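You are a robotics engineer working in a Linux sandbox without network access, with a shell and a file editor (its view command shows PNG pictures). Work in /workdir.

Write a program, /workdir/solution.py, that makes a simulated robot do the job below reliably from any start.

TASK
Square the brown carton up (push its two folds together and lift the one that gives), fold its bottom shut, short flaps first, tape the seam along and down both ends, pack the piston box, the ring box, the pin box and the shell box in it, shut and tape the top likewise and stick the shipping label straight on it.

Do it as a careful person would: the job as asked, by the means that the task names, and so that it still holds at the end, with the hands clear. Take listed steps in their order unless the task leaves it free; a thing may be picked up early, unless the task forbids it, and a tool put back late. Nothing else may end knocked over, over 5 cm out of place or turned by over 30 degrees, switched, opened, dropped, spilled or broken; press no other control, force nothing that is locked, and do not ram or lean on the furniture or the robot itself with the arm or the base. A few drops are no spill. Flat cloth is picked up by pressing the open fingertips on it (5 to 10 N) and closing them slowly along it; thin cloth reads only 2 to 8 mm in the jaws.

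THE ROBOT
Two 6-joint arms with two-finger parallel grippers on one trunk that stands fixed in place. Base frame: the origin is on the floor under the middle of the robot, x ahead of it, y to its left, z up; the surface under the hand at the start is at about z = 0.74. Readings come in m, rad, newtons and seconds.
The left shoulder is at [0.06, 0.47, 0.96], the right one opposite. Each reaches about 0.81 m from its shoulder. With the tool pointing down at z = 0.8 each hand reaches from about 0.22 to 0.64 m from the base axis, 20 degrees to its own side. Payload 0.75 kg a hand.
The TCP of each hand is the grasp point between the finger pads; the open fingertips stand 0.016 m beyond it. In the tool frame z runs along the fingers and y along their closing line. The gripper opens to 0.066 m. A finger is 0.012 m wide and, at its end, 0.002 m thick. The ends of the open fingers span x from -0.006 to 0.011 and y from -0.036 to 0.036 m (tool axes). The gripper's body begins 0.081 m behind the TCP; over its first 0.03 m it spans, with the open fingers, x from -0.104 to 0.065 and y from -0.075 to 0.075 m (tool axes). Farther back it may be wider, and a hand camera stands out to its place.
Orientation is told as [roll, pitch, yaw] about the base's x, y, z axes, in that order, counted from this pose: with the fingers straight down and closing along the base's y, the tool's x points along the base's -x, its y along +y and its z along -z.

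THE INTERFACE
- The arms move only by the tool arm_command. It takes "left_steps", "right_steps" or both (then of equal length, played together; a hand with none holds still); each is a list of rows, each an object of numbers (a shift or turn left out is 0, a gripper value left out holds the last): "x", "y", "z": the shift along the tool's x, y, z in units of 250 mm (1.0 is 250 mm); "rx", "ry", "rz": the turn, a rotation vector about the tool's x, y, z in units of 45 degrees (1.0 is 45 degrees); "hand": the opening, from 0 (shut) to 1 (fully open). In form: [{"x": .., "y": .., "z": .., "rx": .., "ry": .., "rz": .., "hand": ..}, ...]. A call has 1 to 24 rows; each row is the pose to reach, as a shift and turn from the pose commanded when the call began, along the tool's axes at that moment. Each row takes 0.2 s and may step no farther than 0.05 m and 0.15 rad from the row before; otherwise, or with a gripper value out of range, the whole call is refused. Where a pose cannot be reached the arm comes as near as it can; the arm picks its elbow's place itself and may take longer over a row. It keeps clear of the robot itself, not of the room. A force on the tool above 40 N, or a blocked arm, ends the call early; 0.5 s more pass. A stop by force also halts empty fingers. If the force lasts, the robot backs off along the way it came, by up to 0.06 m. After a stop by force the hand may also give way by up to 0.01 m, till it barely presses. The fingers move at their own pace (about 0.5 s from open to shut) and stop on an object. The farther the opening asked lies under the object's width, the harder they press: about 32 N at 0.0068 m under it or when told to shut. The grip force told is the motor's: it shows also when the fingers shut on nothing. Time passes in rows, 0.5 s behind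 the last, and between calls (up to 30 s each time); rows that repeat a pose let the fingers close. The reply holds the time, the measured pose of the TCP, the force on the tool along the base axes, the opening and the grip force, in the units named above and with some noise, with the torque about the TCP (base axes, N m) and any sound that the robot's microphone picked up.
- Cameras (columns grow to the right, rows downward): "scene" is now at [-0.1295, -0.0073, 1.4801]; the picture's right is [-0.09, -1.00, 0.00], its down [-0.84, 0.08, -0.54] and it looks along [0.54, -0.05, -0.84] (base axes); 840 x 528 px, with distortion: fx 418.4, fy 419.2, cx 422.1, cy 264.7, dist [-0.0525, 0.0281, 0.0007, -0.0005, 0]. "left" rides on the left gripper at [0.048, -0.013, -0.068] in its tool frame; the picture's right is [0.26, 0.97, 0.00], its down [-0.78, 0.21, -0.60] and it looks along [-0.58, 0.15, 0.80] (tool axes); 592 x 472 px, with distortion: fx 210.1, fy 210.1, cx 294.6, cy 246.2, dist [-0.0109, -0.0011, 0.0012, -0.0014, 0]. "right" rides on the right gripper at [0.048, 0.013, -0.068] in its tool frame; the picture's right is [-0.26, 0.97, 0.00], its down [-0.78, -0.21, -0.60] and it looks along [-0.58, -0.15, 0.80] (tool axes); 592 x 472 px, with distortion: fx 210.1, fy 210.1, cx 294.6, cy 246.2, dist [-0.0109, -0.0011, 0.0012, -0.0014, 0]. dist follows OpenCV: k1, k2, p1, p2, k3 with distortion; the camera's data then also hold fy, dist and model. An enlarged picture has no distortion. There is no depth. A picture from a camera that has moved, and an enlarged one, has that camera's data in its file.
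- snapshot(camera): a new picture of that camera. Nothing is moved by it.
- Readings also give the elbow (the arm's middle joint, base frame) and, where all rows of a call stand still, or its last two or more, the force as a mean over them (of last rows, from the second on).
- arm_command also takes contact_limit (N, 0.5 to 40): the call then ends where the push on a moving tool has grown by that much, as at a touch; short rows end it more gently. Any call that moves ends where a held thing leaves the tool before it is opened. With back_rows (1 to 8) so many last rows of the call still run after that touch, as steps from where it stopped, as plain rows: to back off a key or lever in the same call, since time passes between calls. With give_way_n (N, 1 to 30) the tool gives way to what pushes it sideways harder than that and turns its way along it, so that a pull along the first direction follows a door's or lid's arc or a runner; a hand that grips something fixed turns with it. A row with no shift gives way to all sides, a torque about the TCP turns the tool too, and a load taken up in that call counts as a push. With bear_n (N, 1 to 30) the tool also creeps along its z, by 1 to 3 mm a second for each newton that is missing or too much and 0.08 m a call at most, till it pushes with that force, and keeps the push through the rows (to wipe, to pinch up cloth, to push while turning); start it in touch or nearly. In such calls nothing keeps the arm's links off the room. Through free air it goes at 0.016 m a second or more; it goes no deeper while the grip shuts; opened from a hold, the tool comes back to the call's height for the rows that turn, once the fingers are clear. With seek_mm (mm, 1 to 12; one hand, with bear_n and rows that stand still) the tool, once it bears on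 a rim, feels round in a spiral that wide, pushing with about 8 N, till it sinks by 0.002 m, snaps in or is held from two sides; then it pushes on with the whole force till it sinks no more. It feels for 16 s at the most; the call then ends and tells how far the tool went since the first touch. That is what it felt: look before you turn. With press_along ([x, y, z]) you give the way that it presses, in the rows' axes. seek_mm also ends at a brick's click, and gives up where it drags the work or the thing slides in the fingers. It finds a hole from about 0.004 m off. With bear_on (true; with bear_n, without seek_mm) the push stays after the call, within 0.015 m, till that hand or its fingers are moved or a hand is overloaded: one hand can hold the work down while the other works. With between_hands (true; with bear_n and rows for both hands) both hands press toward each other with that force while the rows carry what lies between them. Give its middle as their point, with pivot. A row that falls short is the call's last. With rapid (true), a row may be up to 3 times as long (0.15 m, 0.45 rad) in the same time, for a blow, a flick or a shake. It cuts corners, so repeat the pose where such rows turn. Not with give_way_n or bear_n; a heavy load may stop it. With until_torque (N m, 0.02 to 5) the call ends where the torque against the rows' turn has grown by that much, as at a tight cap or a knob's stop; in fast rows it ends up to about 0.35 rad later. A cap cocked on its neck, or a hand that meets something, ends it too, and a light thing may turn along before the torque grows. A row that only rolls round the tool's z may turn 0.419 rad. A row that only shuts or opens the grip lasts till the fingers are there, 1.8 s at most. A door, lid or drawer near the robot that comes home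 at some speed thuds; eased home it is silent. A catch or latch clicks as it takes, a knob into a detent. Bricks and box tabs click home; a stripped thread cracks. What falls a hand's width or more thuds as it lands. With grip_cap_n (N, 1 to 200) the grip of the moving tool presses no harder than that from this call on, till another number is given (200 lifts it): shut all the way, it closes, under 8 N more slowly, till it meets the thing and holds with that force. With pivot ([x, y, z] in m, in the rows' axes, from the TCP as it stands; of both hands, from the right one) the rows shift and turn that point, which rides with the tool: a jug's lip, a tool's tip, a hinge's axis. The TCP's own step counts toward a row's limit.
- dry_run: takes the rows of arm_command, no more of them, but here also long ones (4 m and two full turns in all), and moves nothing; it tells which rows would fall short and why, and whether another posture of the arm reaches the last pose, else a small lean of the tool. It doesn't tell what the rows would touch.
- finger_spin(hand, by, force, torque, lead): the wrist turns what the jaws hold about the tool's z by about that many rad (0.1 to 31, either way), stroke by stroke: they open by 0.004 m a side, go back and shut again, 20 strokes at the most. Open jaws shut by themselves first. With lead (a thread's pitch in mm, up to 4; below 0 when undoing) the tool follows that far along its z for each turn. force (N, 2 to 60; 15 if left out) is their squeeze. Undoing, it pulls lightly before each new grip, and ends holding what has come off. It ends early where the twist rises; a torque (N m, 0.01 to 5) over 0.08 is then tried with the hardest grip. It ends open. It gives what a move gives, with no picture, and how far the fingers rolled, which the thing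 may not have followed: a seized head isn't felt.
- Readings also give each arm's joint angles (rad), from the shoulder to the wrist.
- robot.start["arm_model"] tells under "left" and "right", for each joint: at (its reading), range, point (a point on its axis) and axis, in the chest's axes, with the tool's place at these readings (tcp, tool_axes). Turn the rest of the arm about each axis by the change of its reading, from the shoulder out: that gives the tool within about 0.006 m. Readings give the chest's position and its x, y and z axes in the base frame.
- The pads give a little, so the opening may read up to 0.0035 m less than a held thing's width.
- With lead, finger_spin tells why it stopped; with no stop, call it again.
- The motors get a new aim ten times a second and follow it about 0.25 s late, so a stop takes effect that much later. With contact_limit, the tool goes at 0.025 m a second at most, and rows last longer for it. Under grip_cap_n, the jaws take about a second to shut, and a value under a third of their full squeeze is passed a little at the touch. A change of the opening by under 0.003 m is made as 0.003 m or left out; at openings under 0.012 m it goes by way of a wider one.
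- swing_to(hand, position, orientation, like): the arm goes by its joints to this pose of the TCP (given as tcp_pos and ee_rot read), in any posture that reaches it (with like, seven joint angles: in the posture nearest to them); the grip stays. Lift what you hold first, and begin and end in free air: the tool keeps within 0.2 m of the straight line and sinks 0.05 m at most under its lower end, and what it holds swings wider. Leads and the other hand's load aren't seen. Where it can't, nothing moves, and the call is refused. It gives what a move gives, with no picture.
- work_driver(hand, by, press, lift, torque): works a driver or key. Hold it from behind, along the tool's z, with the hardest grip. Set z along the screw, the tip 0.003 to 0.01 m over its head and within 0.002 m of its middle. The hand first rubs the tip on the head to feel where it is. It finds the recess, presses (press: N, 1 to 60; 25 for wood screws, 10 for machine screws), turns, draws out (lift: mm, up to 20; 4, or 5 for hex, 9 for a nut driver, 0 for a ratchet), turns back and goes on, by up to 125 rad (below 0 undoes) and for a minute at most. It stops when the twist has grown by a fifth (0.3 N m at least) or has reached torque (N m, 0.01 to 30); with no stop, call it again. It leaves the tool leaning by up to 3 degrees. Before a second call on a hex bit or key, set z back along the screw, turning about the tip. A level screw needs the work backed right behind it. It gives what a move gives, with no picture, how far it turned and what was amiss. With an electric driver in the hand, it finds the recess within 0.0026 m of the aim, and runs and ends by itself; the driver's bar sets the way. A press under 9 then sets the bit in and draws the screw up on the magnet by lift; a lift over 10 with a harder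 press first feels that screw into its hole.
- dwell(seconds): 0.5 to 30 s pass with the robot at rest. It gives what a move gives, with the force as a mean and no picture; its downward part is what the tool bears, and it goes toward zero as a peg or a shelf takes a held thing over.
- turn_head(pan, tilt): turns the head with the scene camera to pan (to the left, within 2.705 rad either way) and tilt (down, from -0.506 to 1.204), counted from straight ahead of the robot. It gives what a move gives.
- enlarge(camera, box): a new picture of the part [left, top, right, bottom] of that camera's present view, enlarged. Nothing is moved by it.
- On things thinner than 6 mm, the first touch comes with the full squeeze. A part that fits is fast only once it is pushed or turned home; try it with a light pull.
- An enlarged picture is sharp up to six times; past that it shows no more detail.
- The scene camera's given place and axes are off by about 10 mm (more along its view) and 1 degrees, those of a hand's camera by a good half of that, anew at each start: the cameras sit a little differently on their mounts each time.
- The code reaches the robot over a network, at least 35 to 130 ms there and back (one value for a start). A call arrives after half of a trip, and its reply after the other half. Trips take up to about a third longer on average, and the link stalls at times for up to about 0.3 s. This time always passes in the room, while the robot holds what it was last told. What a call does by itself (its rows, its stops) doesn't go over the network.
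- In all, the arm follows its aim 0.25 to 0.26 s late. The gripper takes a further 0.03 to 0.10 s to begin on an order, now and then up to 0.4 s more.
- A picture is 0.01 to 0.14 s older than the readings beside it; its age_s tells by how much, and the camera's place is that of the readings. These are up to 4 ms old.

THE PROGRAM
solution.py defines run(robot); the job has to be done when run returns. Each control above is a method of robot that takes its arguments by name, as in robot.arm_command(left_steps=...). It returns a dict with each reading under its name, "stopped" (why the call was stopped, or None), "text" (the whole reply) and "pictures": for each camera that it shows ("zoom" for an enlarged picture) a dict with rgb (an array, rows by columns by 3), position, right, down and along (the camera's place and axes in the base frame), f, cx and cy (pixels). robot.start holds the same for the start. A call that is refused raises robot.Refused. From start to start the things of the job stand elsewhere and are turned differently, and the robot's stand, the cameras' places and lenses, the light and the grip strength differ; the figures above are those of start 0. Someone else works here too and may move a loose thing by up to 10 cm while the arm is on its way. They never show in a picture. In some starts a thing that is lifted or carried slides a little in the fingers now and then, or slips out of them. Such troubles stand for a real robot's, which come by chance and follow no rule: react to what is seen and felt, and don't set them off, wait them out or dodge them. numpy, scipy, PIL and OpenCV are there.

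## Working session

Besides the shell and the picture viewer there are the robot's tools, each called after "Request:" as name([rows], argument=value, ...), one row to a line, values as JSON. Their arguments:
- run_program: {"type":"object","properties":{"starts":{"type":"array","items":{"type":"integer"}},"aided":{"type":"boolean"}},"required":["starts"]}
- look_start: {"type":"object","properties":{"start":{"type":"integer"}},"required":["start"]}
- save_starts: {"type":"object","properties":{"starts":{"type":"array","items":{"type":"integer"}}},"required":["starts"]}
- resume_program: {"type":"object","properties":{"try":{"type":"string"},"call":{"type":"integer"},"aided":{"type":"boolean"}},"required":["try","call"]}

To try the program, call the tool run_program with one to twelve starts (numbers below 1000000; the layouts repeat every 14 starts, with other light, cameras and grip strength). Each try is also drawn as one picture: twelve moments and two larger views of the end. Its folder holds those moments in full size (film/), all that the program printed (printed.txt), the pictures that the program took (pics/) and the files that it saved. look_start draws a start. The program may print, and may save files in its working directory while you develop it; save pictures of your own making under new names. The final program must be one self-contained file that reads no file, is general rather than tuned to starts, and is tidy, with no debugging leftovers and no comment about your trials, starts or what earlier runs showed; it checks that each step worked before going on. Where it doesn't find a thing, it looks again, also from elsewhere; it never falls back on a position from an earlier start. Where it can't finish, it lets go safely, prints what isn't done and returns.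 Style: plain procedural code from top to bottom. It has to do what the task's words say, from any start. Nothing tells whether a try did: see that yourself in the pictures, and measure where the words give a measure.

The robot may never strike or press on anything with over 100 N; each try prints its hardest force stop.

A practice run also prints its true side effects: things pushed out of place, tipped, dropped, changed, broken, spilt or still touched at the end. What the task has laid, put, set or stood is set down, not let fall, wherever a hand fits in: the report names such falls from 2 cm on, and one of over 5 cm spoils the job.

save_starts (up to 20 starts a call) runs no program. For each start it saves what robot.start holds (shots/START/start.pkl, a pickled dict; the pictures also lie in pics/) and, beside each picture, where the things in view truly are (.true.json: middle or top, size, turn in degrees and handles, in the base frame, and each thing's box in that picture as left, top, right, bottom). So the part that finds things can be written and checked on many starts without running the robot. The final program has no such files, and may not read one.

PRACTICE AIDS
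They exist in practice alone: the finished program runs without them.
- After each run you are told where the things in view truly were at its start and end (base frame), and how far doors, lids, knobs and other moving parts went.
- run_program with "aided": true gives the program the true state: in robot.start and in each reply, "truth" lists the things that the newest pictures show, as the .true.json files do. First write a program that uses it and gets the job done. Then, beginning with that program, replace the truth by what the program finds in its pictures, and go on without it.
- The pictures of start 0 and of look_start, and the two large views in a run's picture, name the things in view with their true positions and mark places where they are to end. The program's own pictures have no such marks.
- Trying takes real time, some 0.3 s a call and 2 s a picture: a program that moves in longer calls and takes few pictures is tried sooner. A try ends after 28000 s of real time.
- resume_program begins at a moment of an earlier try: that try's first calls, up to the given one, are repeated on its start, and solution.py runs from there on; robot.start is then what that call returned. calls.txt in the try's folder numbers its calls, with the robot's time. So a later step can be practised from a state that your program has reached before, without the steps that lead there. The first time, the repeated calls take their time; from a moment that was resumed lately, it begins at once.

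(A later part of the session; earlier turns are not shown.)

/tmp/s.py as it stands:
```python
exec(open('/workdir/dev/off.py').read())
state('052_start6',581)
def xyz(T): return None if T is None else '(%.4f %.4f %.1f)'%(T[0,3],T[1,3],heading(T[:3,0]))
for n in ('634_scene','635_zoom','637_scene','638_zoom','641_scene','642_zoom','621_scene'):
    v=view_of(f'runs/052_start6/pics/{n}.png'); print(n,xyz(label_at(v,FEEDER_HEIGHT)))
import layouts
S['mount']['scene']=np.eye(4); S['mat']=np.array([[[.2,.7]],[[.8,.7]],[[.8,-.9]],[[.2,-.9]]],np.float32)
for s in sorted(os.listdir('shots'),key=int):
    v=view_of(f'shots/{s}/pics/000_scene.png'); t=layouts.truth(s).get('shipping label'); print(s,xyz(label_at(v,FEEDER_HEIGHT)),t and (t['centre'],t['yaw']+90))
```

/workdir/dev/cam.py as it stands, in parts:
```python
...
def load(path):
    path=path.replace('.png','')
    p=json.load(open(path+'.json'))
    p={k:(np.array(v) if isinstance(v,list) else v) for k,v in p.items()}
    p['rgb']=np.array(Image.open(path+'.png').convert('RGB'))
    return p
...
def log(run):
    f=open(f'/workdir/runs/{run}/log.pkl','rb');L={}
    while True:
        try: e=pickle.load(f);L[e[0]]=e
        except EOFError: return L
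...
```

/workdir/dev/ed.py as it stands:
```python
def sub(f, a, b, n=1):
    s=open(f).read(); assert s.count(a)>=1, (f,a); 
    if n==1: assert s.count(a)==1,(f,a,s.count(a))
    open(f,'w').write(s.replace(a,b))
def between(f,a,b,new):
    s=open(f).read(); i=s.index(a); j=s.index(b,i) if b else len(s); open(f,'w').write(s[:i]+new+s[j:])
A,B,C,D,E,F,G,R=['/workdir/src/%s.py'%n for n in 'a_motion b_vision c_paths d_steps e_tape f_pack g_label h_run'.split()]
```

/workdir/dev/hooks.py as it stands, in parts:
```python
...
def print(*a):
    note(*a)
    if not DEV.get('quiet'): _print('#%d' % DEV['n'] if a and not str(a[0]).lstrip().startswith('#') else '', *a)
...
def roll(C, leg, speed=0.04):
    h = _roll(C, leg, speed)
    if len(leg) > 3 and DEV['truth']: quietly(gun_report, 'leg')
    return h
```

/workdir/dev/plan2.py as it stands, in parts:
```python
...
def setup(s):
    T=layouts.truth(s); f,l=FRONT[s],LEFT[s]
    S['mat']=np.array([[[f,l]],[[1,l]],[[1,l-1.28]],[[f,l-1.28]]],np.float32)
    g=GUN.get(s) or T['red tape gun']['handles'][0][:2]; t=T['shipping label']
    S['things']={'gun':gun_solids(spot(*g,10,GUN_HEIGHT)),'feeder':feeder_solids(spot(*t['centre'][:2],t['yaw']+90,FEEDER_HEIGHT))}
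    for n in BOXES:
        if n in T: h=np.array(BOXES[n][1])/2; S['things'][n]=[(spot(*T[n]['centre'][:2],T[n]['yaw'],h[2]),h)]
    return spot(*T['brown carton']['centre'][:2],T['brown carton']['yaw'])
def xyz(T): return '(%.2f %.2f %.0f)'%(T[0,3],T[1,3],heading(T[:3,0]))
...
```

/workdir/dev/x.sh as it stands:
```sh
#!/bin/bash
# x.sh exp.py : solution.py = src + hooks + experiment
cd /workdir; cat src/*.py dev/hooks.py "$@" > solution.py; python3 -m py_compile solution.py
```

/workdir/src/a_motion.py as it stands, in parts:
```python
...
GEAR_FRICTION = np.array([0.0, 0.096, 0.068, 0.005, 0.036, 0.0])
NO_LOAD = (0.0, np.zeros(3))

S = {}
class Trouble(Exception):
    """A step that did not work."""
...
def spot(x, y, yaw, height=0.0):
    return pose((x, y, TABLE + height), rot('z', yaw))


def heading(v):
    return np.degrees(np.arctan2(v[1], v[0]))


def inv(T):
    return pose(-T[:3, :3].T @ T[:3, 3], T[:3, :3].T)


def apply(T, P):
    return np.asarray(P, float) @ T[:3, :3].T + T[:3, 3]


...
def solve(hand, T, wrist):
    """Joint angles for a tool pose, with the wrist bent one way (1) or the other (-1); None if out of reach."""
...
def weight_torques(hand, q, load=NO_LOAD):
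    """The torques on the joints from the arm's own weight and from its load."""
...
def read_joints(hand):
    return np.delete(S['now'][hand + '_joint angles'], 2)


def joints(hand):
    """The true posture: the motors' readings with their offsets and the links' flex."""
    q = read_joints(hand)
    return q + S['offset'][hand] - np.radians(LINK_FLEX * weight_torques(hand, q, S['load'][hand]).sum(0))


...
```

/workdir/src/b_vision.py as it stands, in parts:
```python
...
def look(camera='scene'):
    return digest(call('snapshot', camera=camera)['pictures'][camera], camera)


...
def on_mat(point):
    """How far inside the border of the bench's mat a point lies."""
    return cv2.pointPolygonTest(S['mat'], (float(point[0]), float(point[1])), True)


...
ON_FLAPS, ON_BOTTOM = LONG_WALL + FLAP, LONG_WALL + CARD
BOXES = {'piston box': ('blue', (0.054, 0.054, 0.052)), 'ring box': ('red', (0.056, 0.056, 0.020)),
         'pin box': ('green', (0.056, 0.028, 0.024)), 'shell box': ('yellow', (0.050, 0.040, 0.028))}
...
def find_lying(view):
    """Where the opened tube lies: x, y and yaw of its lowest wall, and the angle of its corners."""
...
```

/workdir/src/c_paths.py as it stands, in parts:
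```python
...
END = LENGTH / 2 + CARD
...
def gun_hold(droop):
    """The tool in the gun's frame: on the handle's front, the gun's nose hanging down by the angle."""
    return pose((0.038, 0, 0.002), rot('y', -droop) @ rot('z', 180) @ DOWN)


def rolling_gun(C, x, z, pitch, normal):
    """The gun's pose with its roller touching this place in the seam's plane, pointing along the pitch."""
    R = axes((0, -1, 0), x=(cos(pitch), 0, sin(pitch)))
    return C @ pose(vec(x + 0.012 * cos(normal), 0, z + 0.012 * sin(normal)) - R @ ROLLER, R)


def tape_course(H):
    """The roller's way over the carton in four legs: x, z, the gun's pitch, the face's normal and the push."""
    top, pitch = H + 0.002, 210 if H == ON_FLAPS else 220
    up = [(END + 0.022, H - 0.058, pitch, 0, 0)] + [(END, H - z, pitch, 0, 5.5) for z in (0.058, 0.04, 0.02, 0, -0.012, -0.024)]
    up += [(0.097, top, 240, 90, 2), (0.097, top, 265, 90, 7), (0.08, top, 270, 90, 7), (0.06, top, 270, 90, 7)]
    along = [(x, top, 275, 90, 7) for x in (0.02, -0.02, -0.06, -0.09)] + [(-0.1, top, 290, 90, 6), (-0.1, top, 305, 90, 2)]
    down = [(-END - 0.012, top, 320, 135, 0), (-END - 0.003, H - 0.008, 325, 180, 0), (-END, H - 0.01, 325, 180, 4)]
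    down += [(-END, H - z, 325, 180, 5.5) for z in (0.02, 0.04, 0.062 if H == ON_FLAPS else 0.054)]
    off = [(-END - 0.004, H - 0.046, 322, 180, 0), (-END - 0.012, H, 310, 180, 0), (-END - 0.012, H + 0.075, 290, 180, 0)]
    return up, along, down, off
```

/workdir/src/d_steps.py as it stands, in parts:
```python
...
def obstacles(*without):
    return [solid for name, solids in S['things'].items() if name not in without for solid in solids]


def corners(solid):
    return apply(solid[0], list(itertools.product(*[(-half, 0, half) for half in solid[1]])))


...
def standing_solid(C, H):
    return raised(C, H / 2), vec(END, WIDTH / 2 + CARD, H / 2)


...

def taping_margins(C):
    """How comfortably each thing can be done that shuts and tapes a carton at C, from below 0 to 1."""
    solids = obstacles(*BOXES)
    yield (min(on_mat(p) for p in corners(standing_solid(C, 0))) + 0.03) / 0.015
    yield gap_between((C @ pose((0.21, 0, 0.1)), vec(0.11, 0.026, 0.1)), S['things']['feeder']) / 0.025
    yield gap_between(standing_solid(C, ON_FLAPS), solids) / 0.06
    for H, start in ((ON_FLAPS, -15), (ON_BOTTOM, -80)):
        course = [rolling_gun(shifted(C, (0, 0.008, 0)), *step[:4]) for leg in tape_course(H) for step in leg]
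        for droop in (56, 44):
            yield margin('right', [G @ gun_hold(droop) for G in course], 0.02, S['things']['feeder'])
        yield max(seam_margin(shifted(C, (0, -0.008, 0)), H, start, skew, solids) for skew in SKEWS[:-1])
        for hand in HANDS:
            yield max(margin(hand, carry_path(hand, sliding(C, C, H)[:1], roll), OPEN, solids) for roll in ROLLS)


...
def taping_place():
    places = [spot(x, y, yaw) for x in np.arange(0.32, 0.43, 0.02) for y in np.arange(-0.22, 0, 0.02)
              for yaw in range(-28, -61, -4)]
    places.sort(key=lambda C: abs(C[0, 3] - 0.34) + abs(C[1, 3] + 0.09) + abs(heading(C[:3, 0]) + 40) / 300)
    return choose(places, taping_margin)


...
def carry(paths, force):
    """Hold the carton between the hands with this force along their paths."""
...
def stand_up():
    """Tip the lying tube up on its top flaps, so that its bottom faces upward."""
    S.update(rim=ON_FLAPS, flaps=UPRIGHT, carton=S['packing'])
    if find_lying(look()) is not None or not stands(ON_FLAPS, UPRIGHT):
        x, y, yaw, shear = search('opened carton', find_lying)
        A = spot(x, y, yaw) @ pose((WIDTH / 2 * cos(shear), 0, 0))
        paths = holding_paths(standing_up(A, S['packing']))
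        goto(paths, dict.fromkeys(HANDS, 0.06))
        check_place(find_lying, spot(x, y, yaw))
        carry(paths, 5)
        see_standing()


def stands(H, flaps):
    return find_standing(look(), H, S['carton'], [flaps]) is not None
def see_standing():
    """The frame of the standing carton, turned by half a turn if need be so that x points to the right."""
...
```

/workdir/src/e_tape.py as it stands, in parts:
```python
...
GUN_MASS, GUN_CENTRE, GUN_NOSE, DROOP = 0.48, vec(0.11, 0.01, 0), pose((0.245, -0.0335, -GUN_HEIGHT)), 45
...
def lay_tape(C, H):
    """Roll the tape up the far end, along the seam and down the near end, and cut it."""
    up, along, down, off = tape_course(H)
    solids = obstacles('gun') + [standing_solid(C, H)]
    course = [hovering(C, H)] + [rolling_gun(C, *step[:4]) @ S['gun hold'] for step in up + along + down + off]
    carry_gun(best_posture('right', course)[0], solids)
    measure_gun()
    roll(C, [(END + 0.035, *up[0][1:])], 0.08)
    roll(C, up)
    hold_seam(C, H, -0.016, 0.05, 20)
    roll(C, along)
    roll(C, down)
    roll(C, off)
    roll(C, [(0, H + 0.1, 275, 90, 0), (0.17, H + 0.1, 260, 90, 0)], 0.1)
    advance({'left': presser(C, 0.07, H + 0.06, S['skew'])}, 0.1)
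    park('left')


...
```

View /workdir/runs/056_start0/film.png

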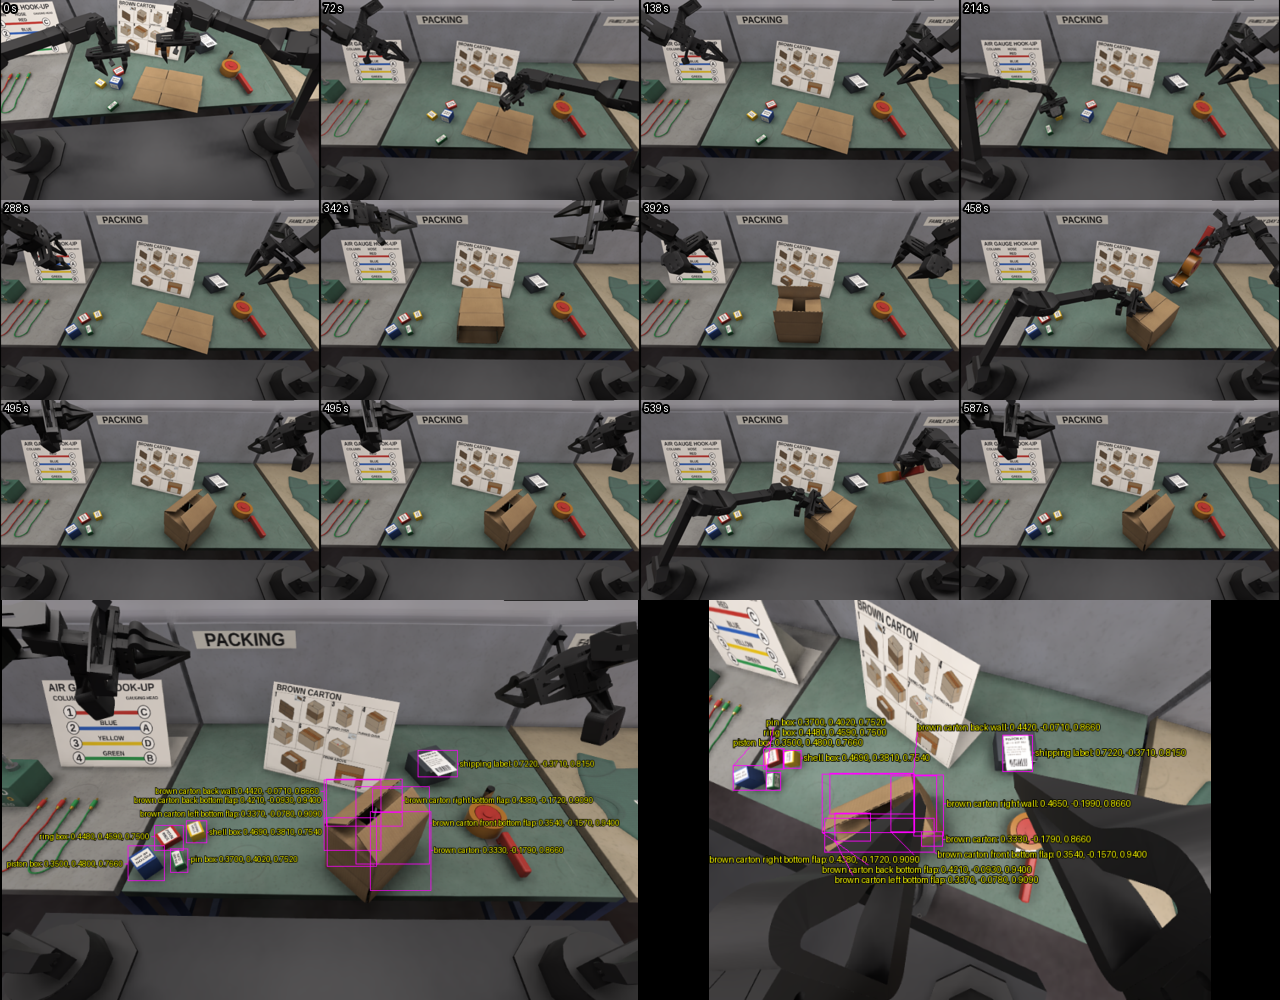

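```bash
cd /workdir && cat > /tmp/q.py <<'E'
exec(open('/workdir/dev/off.py').read())
for run in ('056_start0','056_start6'):
  L=cam.log(run); print(run)
  for n in sorted(L):
    _,name,args,r,st=L[n]; S.update(st); S['now']=r
    if 'clock' not in r or S['load']['right'][0]<0.4 or 'right_steps' not in args: continue
    q=read_joints('right'); own,load=weight_torques('right',q,S['load']['right'])
    print(n,'q',np.round(q[:3],2),'lag',np.round(np.degrees(S['q']['right']-joints('right'))[:3],1),'own %.1f load %.1f sum %.2f'%(own[1],load[1],own[1]+load[1]),'elb %.1f'%(own[2]+load[2]),'STOP' if r['stopped'] else '')
E
python3 /tmp/q.py
```

```text
056_start0
279 q [-0.06  0.36  1.18] lag [-0.1 -0.   0.1] own -8.0 load -2.4 sum -10.40 elb -6.5 
282 q [-0.06  0.41  1.02] lag [-0.1  1.  -1.7] own -8.5 load -2.3 sum -10.83 elb -6.6 
283 q [-0.06  0.43  0.98] lag [-0.1  0.1  0.3] own -8.6 load -2.5 sum -11.09 elb -6.7 
286 q [-0.18  1.05  0.68] lag [0.  0.2 0.2] own -10.3 load -2.4 sum -12.68 elb -5.6 
287 q [-0.16  1.01  0.95] lag [ 37.5 -58.6  34.2] own -9.9 load -2.2 sum -12.16 elb -5.2 STOP
288 q [-0.2   0.85  0.76] lag [ 0.4  1.5 -0.6] own -9.8 load -2.2 sum -12.05 elb -5.6 
289 q [ 0.3  -0.3   1.55] lag [-20.8  38.2 -22.8] own -4.0 load -1.4 sum -5.39 elb -6.1 
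290 q [-0.07  0.34  1.15] lag [0.4 1.8 0. ] own -8.0 load -2.4 sum -10.33 elb -6.5 
294 q [-0.08  0.43  1.45] lag [0.  0.3 0.3] own -8.1 load -2.4 sum -10.51 elb -6.2 
332 q [-0.07  0.35  1.2 ] lag [-0.1  0.3 -0.3] own -8.0 load -2.4 sum -10.35 elb -6.5 
335 q [-0.03  0.44  0.97] lag [ 0.3  1.4 -2.3] own -8.7 load -2.3 sum -11.01 elb -6.6 
336 q [-0.03  0.46  0.93] lag [-0.1  0.4 -0.1] own -8.8 load -2.5 sum -11.26 elb -6.7 
339 q [-0.15  1.11  0.56] lag [ 0.   0.5 -0.6] own -10.5 load -2.4 sum -12.87 elb -5.7 
340 q [-0.13  1.1   0.76] lag [ 36.9 -62.1  42.8] own -10.3 load -2.3 sum -12.57 elb -5.4 STOP
341 q [-0.17  1.04  0.33] lag [ 0.5 -0.4  5.4] own -10.2 load -2.3 sum -12.53 elb -5.5 
342 q [-0.12  1.    0.52] lag [  2.6 -37.3  37.3] own -10.2 load -2.2 sum -12.42 elb -5.5 STOP
343 q [-0.12  1.05  0.29] lag [ 0.1 -1.2  7. ] own -10.2 load -2.2 sum -12.40 elb -5.3 
344 q [-0.11  1.    0.51] lag [  2.2 -36.9  37.8] own -10.2 load -2.2 sum -12.45 elb -5.5 STOP
345 q [-0.11  1.04  0.3 ] lag [-0.2 -0.8  5.1] own -10.2 load -2.3 sum -12.46 elb -5.4 
346 q [ 0.22 -0.04  1.32] lag [-16.6  22.6  -8.4] own -5.6 load -1.8 sum -7.36 elb -6.2 
347 q [-0.06  0.36  1.09] lag [-0.9 -0.4  4.5] own -8.0 load -2.4 sum -10.36 elb -6.4 
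351 q [-0.09  0.41  1.5 ] lag [-0.   0.1  0.5] own -8.0 load -2.4 sum -10.36 elb -6.1 
056_start6
226 q [0.06 0.16 1.48] lag [ 0.1 -0.4  0.5] own -7.0 load -2.2 sum -9.13 elb -6.5 
229 q [ 0.02 -0.01  1.45] lag [-10.1  10.6  -4.6] own -6.3 load -1.8 sum -8.08 elb -6.7 
230 q [-0.15  0.17  1.36] lag [-0.2  0.2  0.6] own -7.3 load -2.2 sum -9.48 elb -6.8 
233 q [-0.28  0.77  1.24] lag [-0.1  0.5 -0.5] own -9.1 load -2.0 sum -11.16 elb -5.0 
234 q [-0.18  0.4   1.45] lag [ 39.7 -37.3  19.6] own -8.0 load -1.9 sum -9.88 elb -5.7 
235 q [ 0.41 -0.23  1.76] lag [ 5.7 -1.   2. ] own -5.3 load -2.0 sum -7.28 elb -7.5 
236 q [ 0.5  -0.26  1.78] lag [0.5 0.8 0.3] own -5.2 load -1.9 sum -7.09 elb -7.6 
238 q [ 1.14 -0.21  1.72] lag [ 25.5  21.1 -15.8] own -5.4 load -1.9 sum -7.33 elb -7.4 
239 q [1.58 0.15 1.44] lag [0.3 0.3 0.2] own -7.1 load -1.8 sum -8.95 elb -6.4 
240 q [1.75 0.61 1.3 ] lag [-0.4  0.2  0.4] own -8.7 load -1.9 sum -10.65 elb -5.3 
241 q [1.57 0.13 1.3 ] lag [-4.2 -3.9 -2.8] own -7.0 load -1.9 sum -8.91 elb -6.5 
242 q [1.5  0.07 1.24] lag [-0.2 -0.2  0.2] own -6.6 load -1.9 sum -8.55 elb -6.6 
243 q [0.03 0.07 1.11] lag [ 0.1  0.5 -0.2] own -6.5 load -2.1 sum -8.62 elb -6.7 
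246 q [0.05 0.13 1.39] lag [0.6 1.1 4.6] own -6.9 load -2.1 sum -9.07 elb -6.7 
247 q [0.07 0.15 1.46] lag [-0.1  0.1  0.8] own -6.9 load -2.2 sum -9.10 elb -6.6 
250 q [0.04 0.23 1.74] lag [-0.2  0.2  0.4] own -7.0 load -2.2 sum -9.18 elb -6.1 
510 q [0.06 0.14 1.5 ] lag [-0.  -0.3  0.3] own -6.9 load -2.1 sum -9.02 elb -6.5 
513 q [-0.11  0.14  1.63] lag [-2.4 -0.1  2.1] own -7.1 load -2.0 sum -9.01 elb -6.6 
514 q [-0.15  0.14  1.66] lag [-0.  -0.1  0.4] own -7.1 load -2.1 sum -9.22 elb -6.8 
517 q [-0.27  0.66  1.52] lag [ 0.2  0.5 -0.4] own -8.5 load -2.0 sum -10.47 elb -4.8 
518 q [-0.14  0.3   1.71] lag [ 39.8 -28.8  16. ] own -7.4 load -1.9 sum -9.26 elb -5.7 
519 q [ 0.55 -0.22  1.98] lag [0.2 0.6 0.5] own -5.4 load -2.0 sum -7.33 elb -7.5 
521 q [ 1.21 -0.06  1.81] lag [ 18.5  21.5 -19.6] own -6.2 load -2.0 sum -8.15 elb -7.1 
522 q [1.53 0.31 1.47] lag [0.1 0.2 0.3] own -7.8 load -2.0 sum -9.79 elb -6.2 
523 q [1.68 0.84 1.1 ] lag [-0.4  0.2  0.9] own -9.5 load -2.1 sum -11.57 elb -5.2 
524 q [1.51 0.25 1.37] lag [-3.5 -5.8  0.5] own -7.7 load -2.1 sum -9.75 elb -6.5 
525 q [1.45 0.15 1.38] lag [-0.   0.1  0. ] own -7.2 load -2.0 sum -9.28 elb -6.8 
526 q [ 0.05 -0.04  1.48] lag [ 0.1  0.8 -0.5] own -6.3 load -2.1 sum -8.37 elb -7.2 
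529 q [ 0.33 -0.31  1.58] lag [-15.5  26.   -5.9] own -4.6 load -2.0 sum -6.63 elb -7.5 
530 q [0.06 0.14 1.48] lag [0.3 0.1 0.1] own -6.9 load -2.2 sum -9.04 elb -6.6 
533 q [0.03 0.22 1.74] lag [0.1 0.3 0.5] own -7.0 load -2.2 sum -9.15 elb -6.1 
```

```bash
cd /workdir && cat > /tmp/q.py <<'E'
exec(open('/workdir/dev/plan2.py').read().split("if __name__")[0])
def torq(C):
    out=[]
    for H in (ON_FLAPS,ON_BOTTOM):
      for droop in (56,44):
        hold=gun_hold(droop); legs=tape_course(H); steps=[(END+0.035,*legs[0][0][1:])]+[s for leg in legs for s in leg]
        ts=[]
        for s in steps:
            T=rolling_gun(C,*s[:4])@hold; q=solve('right',T,1)
            if q is None: return 99
            ts.append(-weight_torques('right',q,(GUN_MASS,apply(inv(hold),GUN_CENTRE)))[:,1].sum())
        out.append(max(ts))
    return max(out)
for s in (0,2,11):
    setup(s); rows=[]
    for x in np.arange(0.34,0.43,0.02):
      for y in np.arange(-0.24,0,0.02):
        for yaw in range(-36,-73,-4):
            C=spot(x,y,yaw); m=next(taping_margins(C))
            if m<-1.5: continue
            t=torq(C)
            if t>12.2: continue
            ms=list(taping_margins(C))
            if min(ms[1:])>0: rows.append((round(t,2),xyz(C),np.round(np.minimum(ms,9),1).tolist()))
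    print(s)
    for r in sorted(rows)[:22]: print(r)
E
time python3 /tmp/q.py
```

```text
0
(np.float64(11.88), '(0.38 -0.16 -52)', [-0.2, 2.7, 2.5, 1.0, 1.0, 1.0, 1.0, 1.0, 1.0, 1.0, 1.0, 1.0, 1.0])
2
(np.float64(11.36), '(0.36 -0.18 -52)', [-1.1, 3.5, 2.3, 1.0, 1.0, 1.0, 1.0, 1.0, 1.0, 1.0, 1.0, 1.0, 1.0])
(np.float64(11.81), '(0.36 -0.16 -48)', [-1.2, 2.1, 2.5, 1.0, 1.0, 1.0, 1.0, 1.0, 1.0, 1.0, 1.0, 1.0, 1.0])
(np.float64(11.84), '(0.36 -0.16 -52)', [-1.1, 3.0, 2.6, 0.9, 1.0, 1.0, 1.0, 1.0, 1.0, 1.0, 1.0, 1.0, 1.0])
(np.float64(11.85), '(0.36 -0.14 -48)', [-1.2, 1.8, 2.8, 1.0, 1.0, 1.0, 1.0, 1.0, 1.0, 1.0, 1.0, 1.0, 1.0])
(np.float64(11.86), '(0.36 -0.18 -48)', [-1.2, 2.6, 2.3, 1.0, 1.0, 1.0, 1.0, 1.0, 1.0, 1.0, 1.0, 1.0, 1.0])
(np.float64(11.88), '(0.38 -0.16 -52)', [0.3, 2.4, 2.5, 1.0, 1.0, 1.0, 1.0, 1.0, 1.0, 1.0, 1.0, 1.0, 1.0])
(np.float64(11.93), '(0.36 -0.20 -48)', [-1.2, 3.1, 2.0, 1.0, 1.0, 1.0, 1.0, 1.0, 1.0, 1.0, 1.0, 1.0, 1.0])
11
(np.float64(10.95), '(0.34 -0.20 -52)', [-1.5, 6.9, 0.3, 1.0, 1.0, 1.0, 1.0, 1.0, 1.0, 1.0, 1.0, 1.0, 0.5])
(np.float64(11.33), '(0.34 -0.18 -52)', [-1.5, 6.4, 0.6, 1.0, 1.0, 1.0, 1.0, 1.0, 1.0, 1.0, 1.0, 1.0, 0.5])
(np.float64(11.36), '(0.36 -0.18 -52)', [-0.1, 5.8, 0.4, 1.0, 1.0, 1.0, 1.0, 1.0, 1.0, 1.0, 1.0, 1.0, 0.5])
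(np.float64(11.77), '(0.34 -0.18 -56)', [-1.3, 7.0, 0.5, 0.6, 1.0, 0.9, 1.0, 1.0, 1.0, 1.0, 1.0, 1.0, 0.5])
(np.float64(11.81), '(0.34 -0.16 -52)', [-1.5, 5.9, 0.8, 0.8, 1.0, 1.0, 1.0, 1.0, 1.0, 1.0, 1.0, 1.0, 1.0])
(np.float64(11.81), '(0.36 -0.16 -48)', [-0.3, 4.6, 0.6, 1.0, 1.0, 1.0, 1.0, 1.0, 1.0, 1.0, 1.0, 1.0, 1.0])
(np.float64(11.84), '(0.36 -0.16 -52)', [-0.1, 5.3, 0.6, 0.9, 1.0, 1.0, 1.0, 1.0, 1.0, 1.0, 1.0, 1.0, 1.0])
(np.float64(11.85), '(0.36 -0.14 -48)', [-0.3, 4.1, 0.9, 1.0, 1.0, 1.0, 1.0, 1.0, 1.0, 1.0, 1.0, 1.0, 1.0])
(np.float64(11.86), '(0.36 -0.18 -48)', [-0.3, 5.1, 0.4, 1.0, 1.0, 1.0, 1.0, 1.0, 1.0, 1.0, 1.0, 1.0, 0.7])
(np.float64(11.88), '(0.38 -0.16 -52)', [1.2, 4.6, 0.4, 1.0, 1.0, 1.0, 1.0, 1.0, 1.0, 1.0, 1.0, 1.0, 0.6])
(np.float64(11.93), '(0.36 -0.20 -48)', [-0.3, 5.7, 0.1, 1.0, 1.0, 1.0, 1.0, 1.0, 1.0, 1.0, 1.0, 1.0, 0.5])
real	0m54.751s
user	0m54.876s
sys	0m0.024s
```

```bash
cd /workdir && cat > /tmp/q.py <<'E'
exec(open('/workdir/dev/plan2.py').read().split("if __name__")[0])
def tq(C,step,droop):
    hold=gun_hold(droop); T=rolling_gun(C,*step[:4])@hold; q=solve('right',T,1)
    return 99 if q is None else -weight_torques('right',q,(GUN_MASS,apply(inv(hold),GUN_CENTRE)))[:,1].sum()
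setup(0)
for x in (0.34,0.36,0.38,0.40):
  for y in (-0.1,-0.14,-0.17,-0.2,-0.23):
    out=[]
    for yaw in (-44,-52,-60):
        C=spot(x,y,yaw)
        a=[max(tq(C,(END+0.025,H-0.058,p,0),d) for d in (44,50) for H in (ON_FLAPS,ON_BOTTOM)) for p in (220,230)]
        b=max(tq(C,(-END,H-0.054,325,180),d) for d in (44,50) for H in (ON_FLAPS,ON_BOTTOM))
        ms=list(taping_margins(C))
        out.append('%4.1f %4.1f |%4.1f  m%4.1f o%3.0f'%(*a,b,min(ms[3:]),1000*(ms[0]*0.015-0.03)))
    print(x,'%5.2f'%y,'    '.join(out))
E
time python3 /tmp/q.py
```

```text
0.34 -0.10 11.2 10.7 |12.0  m-60.0 o-77    10.1  9.7 |99.0  m-60.0 o-73     8.9  8.5 |99.0  m-60.0 o-67
0.34 -0.14 11.1 10.6 |11.1  m 0.3 o-77    10.0  9.6 |12.0  m-60.0 o-73     8.9  8.5 |99.0  m-60.0 o-67
0.34 -0.17 11.1 10.6 |10.4  m 0.3 o-77    10.1  9.6 |11.3  m 1.0 o-73     9.0  8.5 |12.1  m-60.0 o-67
0.34 -0.20 11.2 10.6 | 9.7  m 0.3 o-77    10.2  9.7 |10.6  m 1.0 o-73     9.1  8.6 |11.4  m-60.0 o-67
0.34 -0.23 11.2 10.7 | 9.0  m 0.3 o-77    10.3  9.8 | 9.9  m-60.0 o-73     9.3  8.8 |10.7  m-60.0 o-67
0.36 -0.10 11.6 11.2 |12.0  m-60.0 o-57    10.5 10.1 |99.0  m-60.0 o-53     9.4  9.0 |99.0  m-60.0 o-47
0.36 -0.14 11.6 11.1 |11.1  m 1.0 o-57    10.5 10.1 |12.0  m-60.0 o-53     9.4  9.0 |99.0  m-60.0 o-47
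0.36 -0.17 11.6 11.1 |10.4  m 1.0 o-57    10.6 10.1 |11.3  m 1.0 o-53     9.5  9.0 |12.2  m-60.0 o-47
0.36 -0.20 11.6 11.1 | 9.7  m 1.0 o-57    10.6 10.1 |10.6  m-60.0 o-53     9.6  9.1 |11.5  m-60.0 o-47
0.36 -0.23 11.7 11.1 | 9.0  m 0.9 o-57    10.8 10.2 | 9.9  m-60.0 o-53     9.8  9.2 |10.8  m-60.0 o-47
0.38 -0.10 12.1 11.7 |12.1  m-60.0 o-37    11.0 10.6 |99.0  m-60.0 o-33     9.8  9.5 |99.0  m-60.0 o-27
0.38 -0.14 12.0 11.6 |11.1  m 1.0 o-37    11.0 10.5 |12.1  m-60.0 o-33     9.9  9.5 |99.0  m-60.0 o-27
0.38 -0.17 12.0 11.5 |10.4  m 0.9 o-37    11.0 10.5 |11.4  m 0.4 o-33     9.9  9.5 |12.3  m-60.0 o-27
0.38 -0.20 12.1 11.5 | 9.7  m 0.6 o-37    11.1 10.6 |10.7  m-60.0 o-33    10.1  9.6 |11.6  m-60.0 o-27
0.38 -0.23 12.2 11.6 | 9.0  m-60.0 o-37    11.2 10.7 |10.0  m-60.0 o-33    10.2  9.7 |10.9  m-60.0 o-27
0.4 -0.10 12.6 12.1 |12.1  m-60.0 o-17    11.5 11.1 |99.0  m-60.0 o-13    10.3 10.0 |99.0  m-60.0 o -7
0.4 -0.14 12.5 12.0 |11.2  m-60.0 o-17    11.4 11.0 |12.1  m-60.0 o-13    10.3  9.9 |99.0  m-60.0 o -7
0.4 -0.17 12.5 12.0 |10.5  m-60.0 o-17    11.5 11.0 |11.4  m-60.0 o-13    10.4 10.0 |12.3  m-60.0 o -7
0.4 -0.20 12.5 12.0 | 9.8  m-60.0 o-17    11.6 11.1 |10.7  m-60.0 o-13    10.5 10.0 |11.7  m-60.0 o -7
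0.4 -0.23 12.6 12.1 | 9.1  m-60.0 o-17    11.7 11.1 |10.0  m-60.0 o-13    10.7 10.2 |11.0  m-60.0 o -7
real	0m6.765s
user	0m6.797s
sys	0m0.064s
```

```bash
cd /workdir && cat > /tmp/e.py <<'E'
exec(open('/workdir/dev/ed.py').read())
sub(C,"""    top, pitch = H + 0.002, 210 if H == ON_FLAPS else 220
    up = [(END + 0.022, H - 0.058, pitch, 0, 0)] + [(END, H - z, pitch, 0, 5.5) for z in (0.058, 0.04, 0.02, 0, -0.012, -0.024)]
""","""    top = H + 0.002
    up = [(END + 0.022, H - 0.058, 220, 0, 0)] + [(END, H - z, 220, 0, 5.5) for z in (0.058, 0.04, 0.02, 0, -0.012, -0.024)]
""")
sub(D,"""def taping_margins(C):
    \"\"\"How comfortably each thing can be done that shuts and tapes a carton at C, from below 0 to 1.\"\"\"
    solids = obstacles(*BOXES)
    yield (min(on_mat(p) for p in corners(standing_solid(C, 0))) + 0.03) / 0.015
""","""def strength_margin(guns, hold):
    \"\"\"How easily the right shoulder bears the tape gun at these poses.\"\"\"
    postures = [solve('right', G @ hold, 1) for G in guns]
    if any(q is None for q in postures):
        return -1.0
    load = (GUN_MASS, apply(inv(hold), GUN_CENTRE))
    return (SHOULDER_STRENGTH + min(weight_torques('right', q, load)[:, 1].sum() for q in postures)) / 0.7


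def taping_margins(C):
    \"\"\"How comfortably each thing can be done that shuts and tapes a carton at C, from below 0 to 1.\"\"\"
    solids = obstacles(*BOXES)
    yield (min(on_mat(p) for p in corners(standing_solid(C, 0))) + 0.05) / 0.03
""")
sub(D,"""        for droop in (56, 44):
""","""        yield strength_margin([course[0], course[-4]], gun_hold(48))
        for droop in (56, 44):
""")
sub(D,"""    places = [spot(x, y, yaw) for x in np.arange(0.32, 0.43, 0.02) for y in np.arange(-0.22, 0, 0.02)
              for yaw in range(-28, -61, -4)]
""","""    places = [spot(x, y, yaw) for x in np.arange(0.32, 0.42, 0.015) for y in np.arange(-0.21, 0, 0.015)
              for yaw in range(-31, -59, -3)]
""")
sub(A,"""NO_LOAD = (0.0, np.zeros(3))
""","""SHOULDER_STRENGTH = 12.2
NO_LOAD = (0.0, np.zeros(3))
""")
sub(E,"roll(C, [(END + 0.035, *up[0][1:])], 0.08)","roll(C, [(END + 0.032, *up[0][1:])], 0.08)")
sub(D,"""        carry(paths, 5)
        see_standing()
""","""        carry(paths, 5)
        if find_lying(look()) is not None:
            raise Trouble('the carton still lies')
        see_standing()
""")
E
python3 /tmp/e.py; cat > /tmp/q.py <<'E'
exec(open('/workdir/dev/plan2.py').read().split("if __name__")[0])
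for s in map(int,sys.argv[1:]):
    F=setup(s); t0=time.time()
    try:
        C=taping_place(); print(s,xyz(C),np.round(np.minimum(list(taping_margins(C)),9),1).tolist(),'%.0fs'%(time.time()-t0),flush=True)
    except Trouble as e: print(s,e)
E
(python3 /tmp/q.py 0 1 2 3 4 5 6 > /tmp/a.txt & python3 /tmp/q.py 7 8 9 10 11 12 13 > /tmp/b.txt; wait); cat /tmp/a.txt /tmp/b.txt
```

```text
0 (0.40 -0.15 -49) [1.0, 1.4, 2.5, 0.9, 1.0, 1.0, 1.0, 1.0, 1.0, 0.8, 1.0, 1.0, 1.0, 1.0, 1.0] 6s
1 (0.35 -0.18 -52) [1.7, 1.1, 1.3, 1.5, 1.0, 1.0, 1.0, 1.0, 1.0, 1.5, 1.0, 1.0, 1.0, 1.0, 1.0] 5s
2 (0.40 -0.15 -49) [1.2, 1.0, 2.5, 0.9, 1.0, 1.0, 1.0, 1.0, 1.0, 0.8, 1.0, 1.0, 1.0, 1.0, 1.0] 9s
3 (0.37 -0.15 -46) [2.3, 1.9, 4.0, 1.4, 1.0, 1.0, 1.0, 1.0, 1.0, 1.3, 1.0, 1.0, 1.0, 1.0, 1.0] 11s
4 (0.37 -0.15 -46) [1.5, 1.6, 3.2, 1.4, 1.0, 1.0, 1.0, 1.0, 1.0, 1.3, 1.0, 1.0, 1.0, 1.0, 1.0] 8s
5 (0.35 -0.17 -49) [1.0, 1.1, 3.0, 1.5, 1.0, 1.0, 1.0, 1.0, 1.0, 1.5, 1.0, 1.0, 1.0, 1.0, 1.0] 9s
6 (0.35 -0.17 -52) [1.7, 1.0, 1.5, 1.0, 1.0, 1.0, 1.0, 1.0, 1.0, 1.0, 1.0, 1.0, 1.0, 1.0, 1.0] 3s
7 (0.37 -0.15 -46) [1.3, 2.6, 1.6, 1.4, 1.0, 1.0, 1.0, 1.0, 1.0, 1.3, 1.0, 1.0, 1.0, 1.0, 1.0] 8s
8 (0.34 -0.18 -55) [1.2, 0.9, 2.4, 1.1, 1.0, 1.0, 1.0, 1.0, 1.0, 1.0, 1.0, 1.0, 1.0, 1.0, 1.0] 6s
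9 (0.35 -0.14 -46) [1.8, 4.1, 1.1, 1.0, 1.0, 1.0, 1.0, 1.0, 1.0, 0.9, 1.0, 1.0, 1.0, 1.0, 1.0] 25s
10 (0.37 -0.15 -46) [1.0, 1.4, 1.7, 1.4, 1.0, 1.0, 1.0, 1.0, 1.0, 1.3, 1.0, 1.0, 1.0, 1.0, 1.0] 3s
11 (0.37 -0.15 -49) [0.7, 4.4, 0.7, 1.0, 1.0, 1.0, 1.0, 1.0, 1.0, 0.9, 1.0, 1.0, 1.0, 1.0, 0.9] 11s
12 (0.35 -0.12 -43) [1.5, 2.7, 0.6, 1.0, 1.0, 1.0, 1.0, 1.0, 1.0, 0.9, 1.0, 1.0, 1.0, 0.7, 1.0] 14s
13 (0.35 -0.15 -49) [1.8, 1.4, 0.9, 1.0, 1.0, 1.0, 1.0, 1.0, 1.0, 1.0, 1.0, 1.0, 1.0, 1.0, 1.0] 14s
```

```bash
cd /workdir && cat > /tmp/e.py <<'E'
exec(open('/workdir/dev/ed.py').read())
sub(D,"abs(C[0, 3] - 0.34) + abs(C[1, 3] + 0.09) + abs(heading(C[:3, 0]) + 40) / 300","abs(C[0, 3] - 0.36) + abs(C[1, 3] + 0.15) + abs(heading(C[:3, 0]) + 46) / 300")
E
python3 /tmp/e.py
dev/x.sh dev/e0.py
```

```text
(no output)
```

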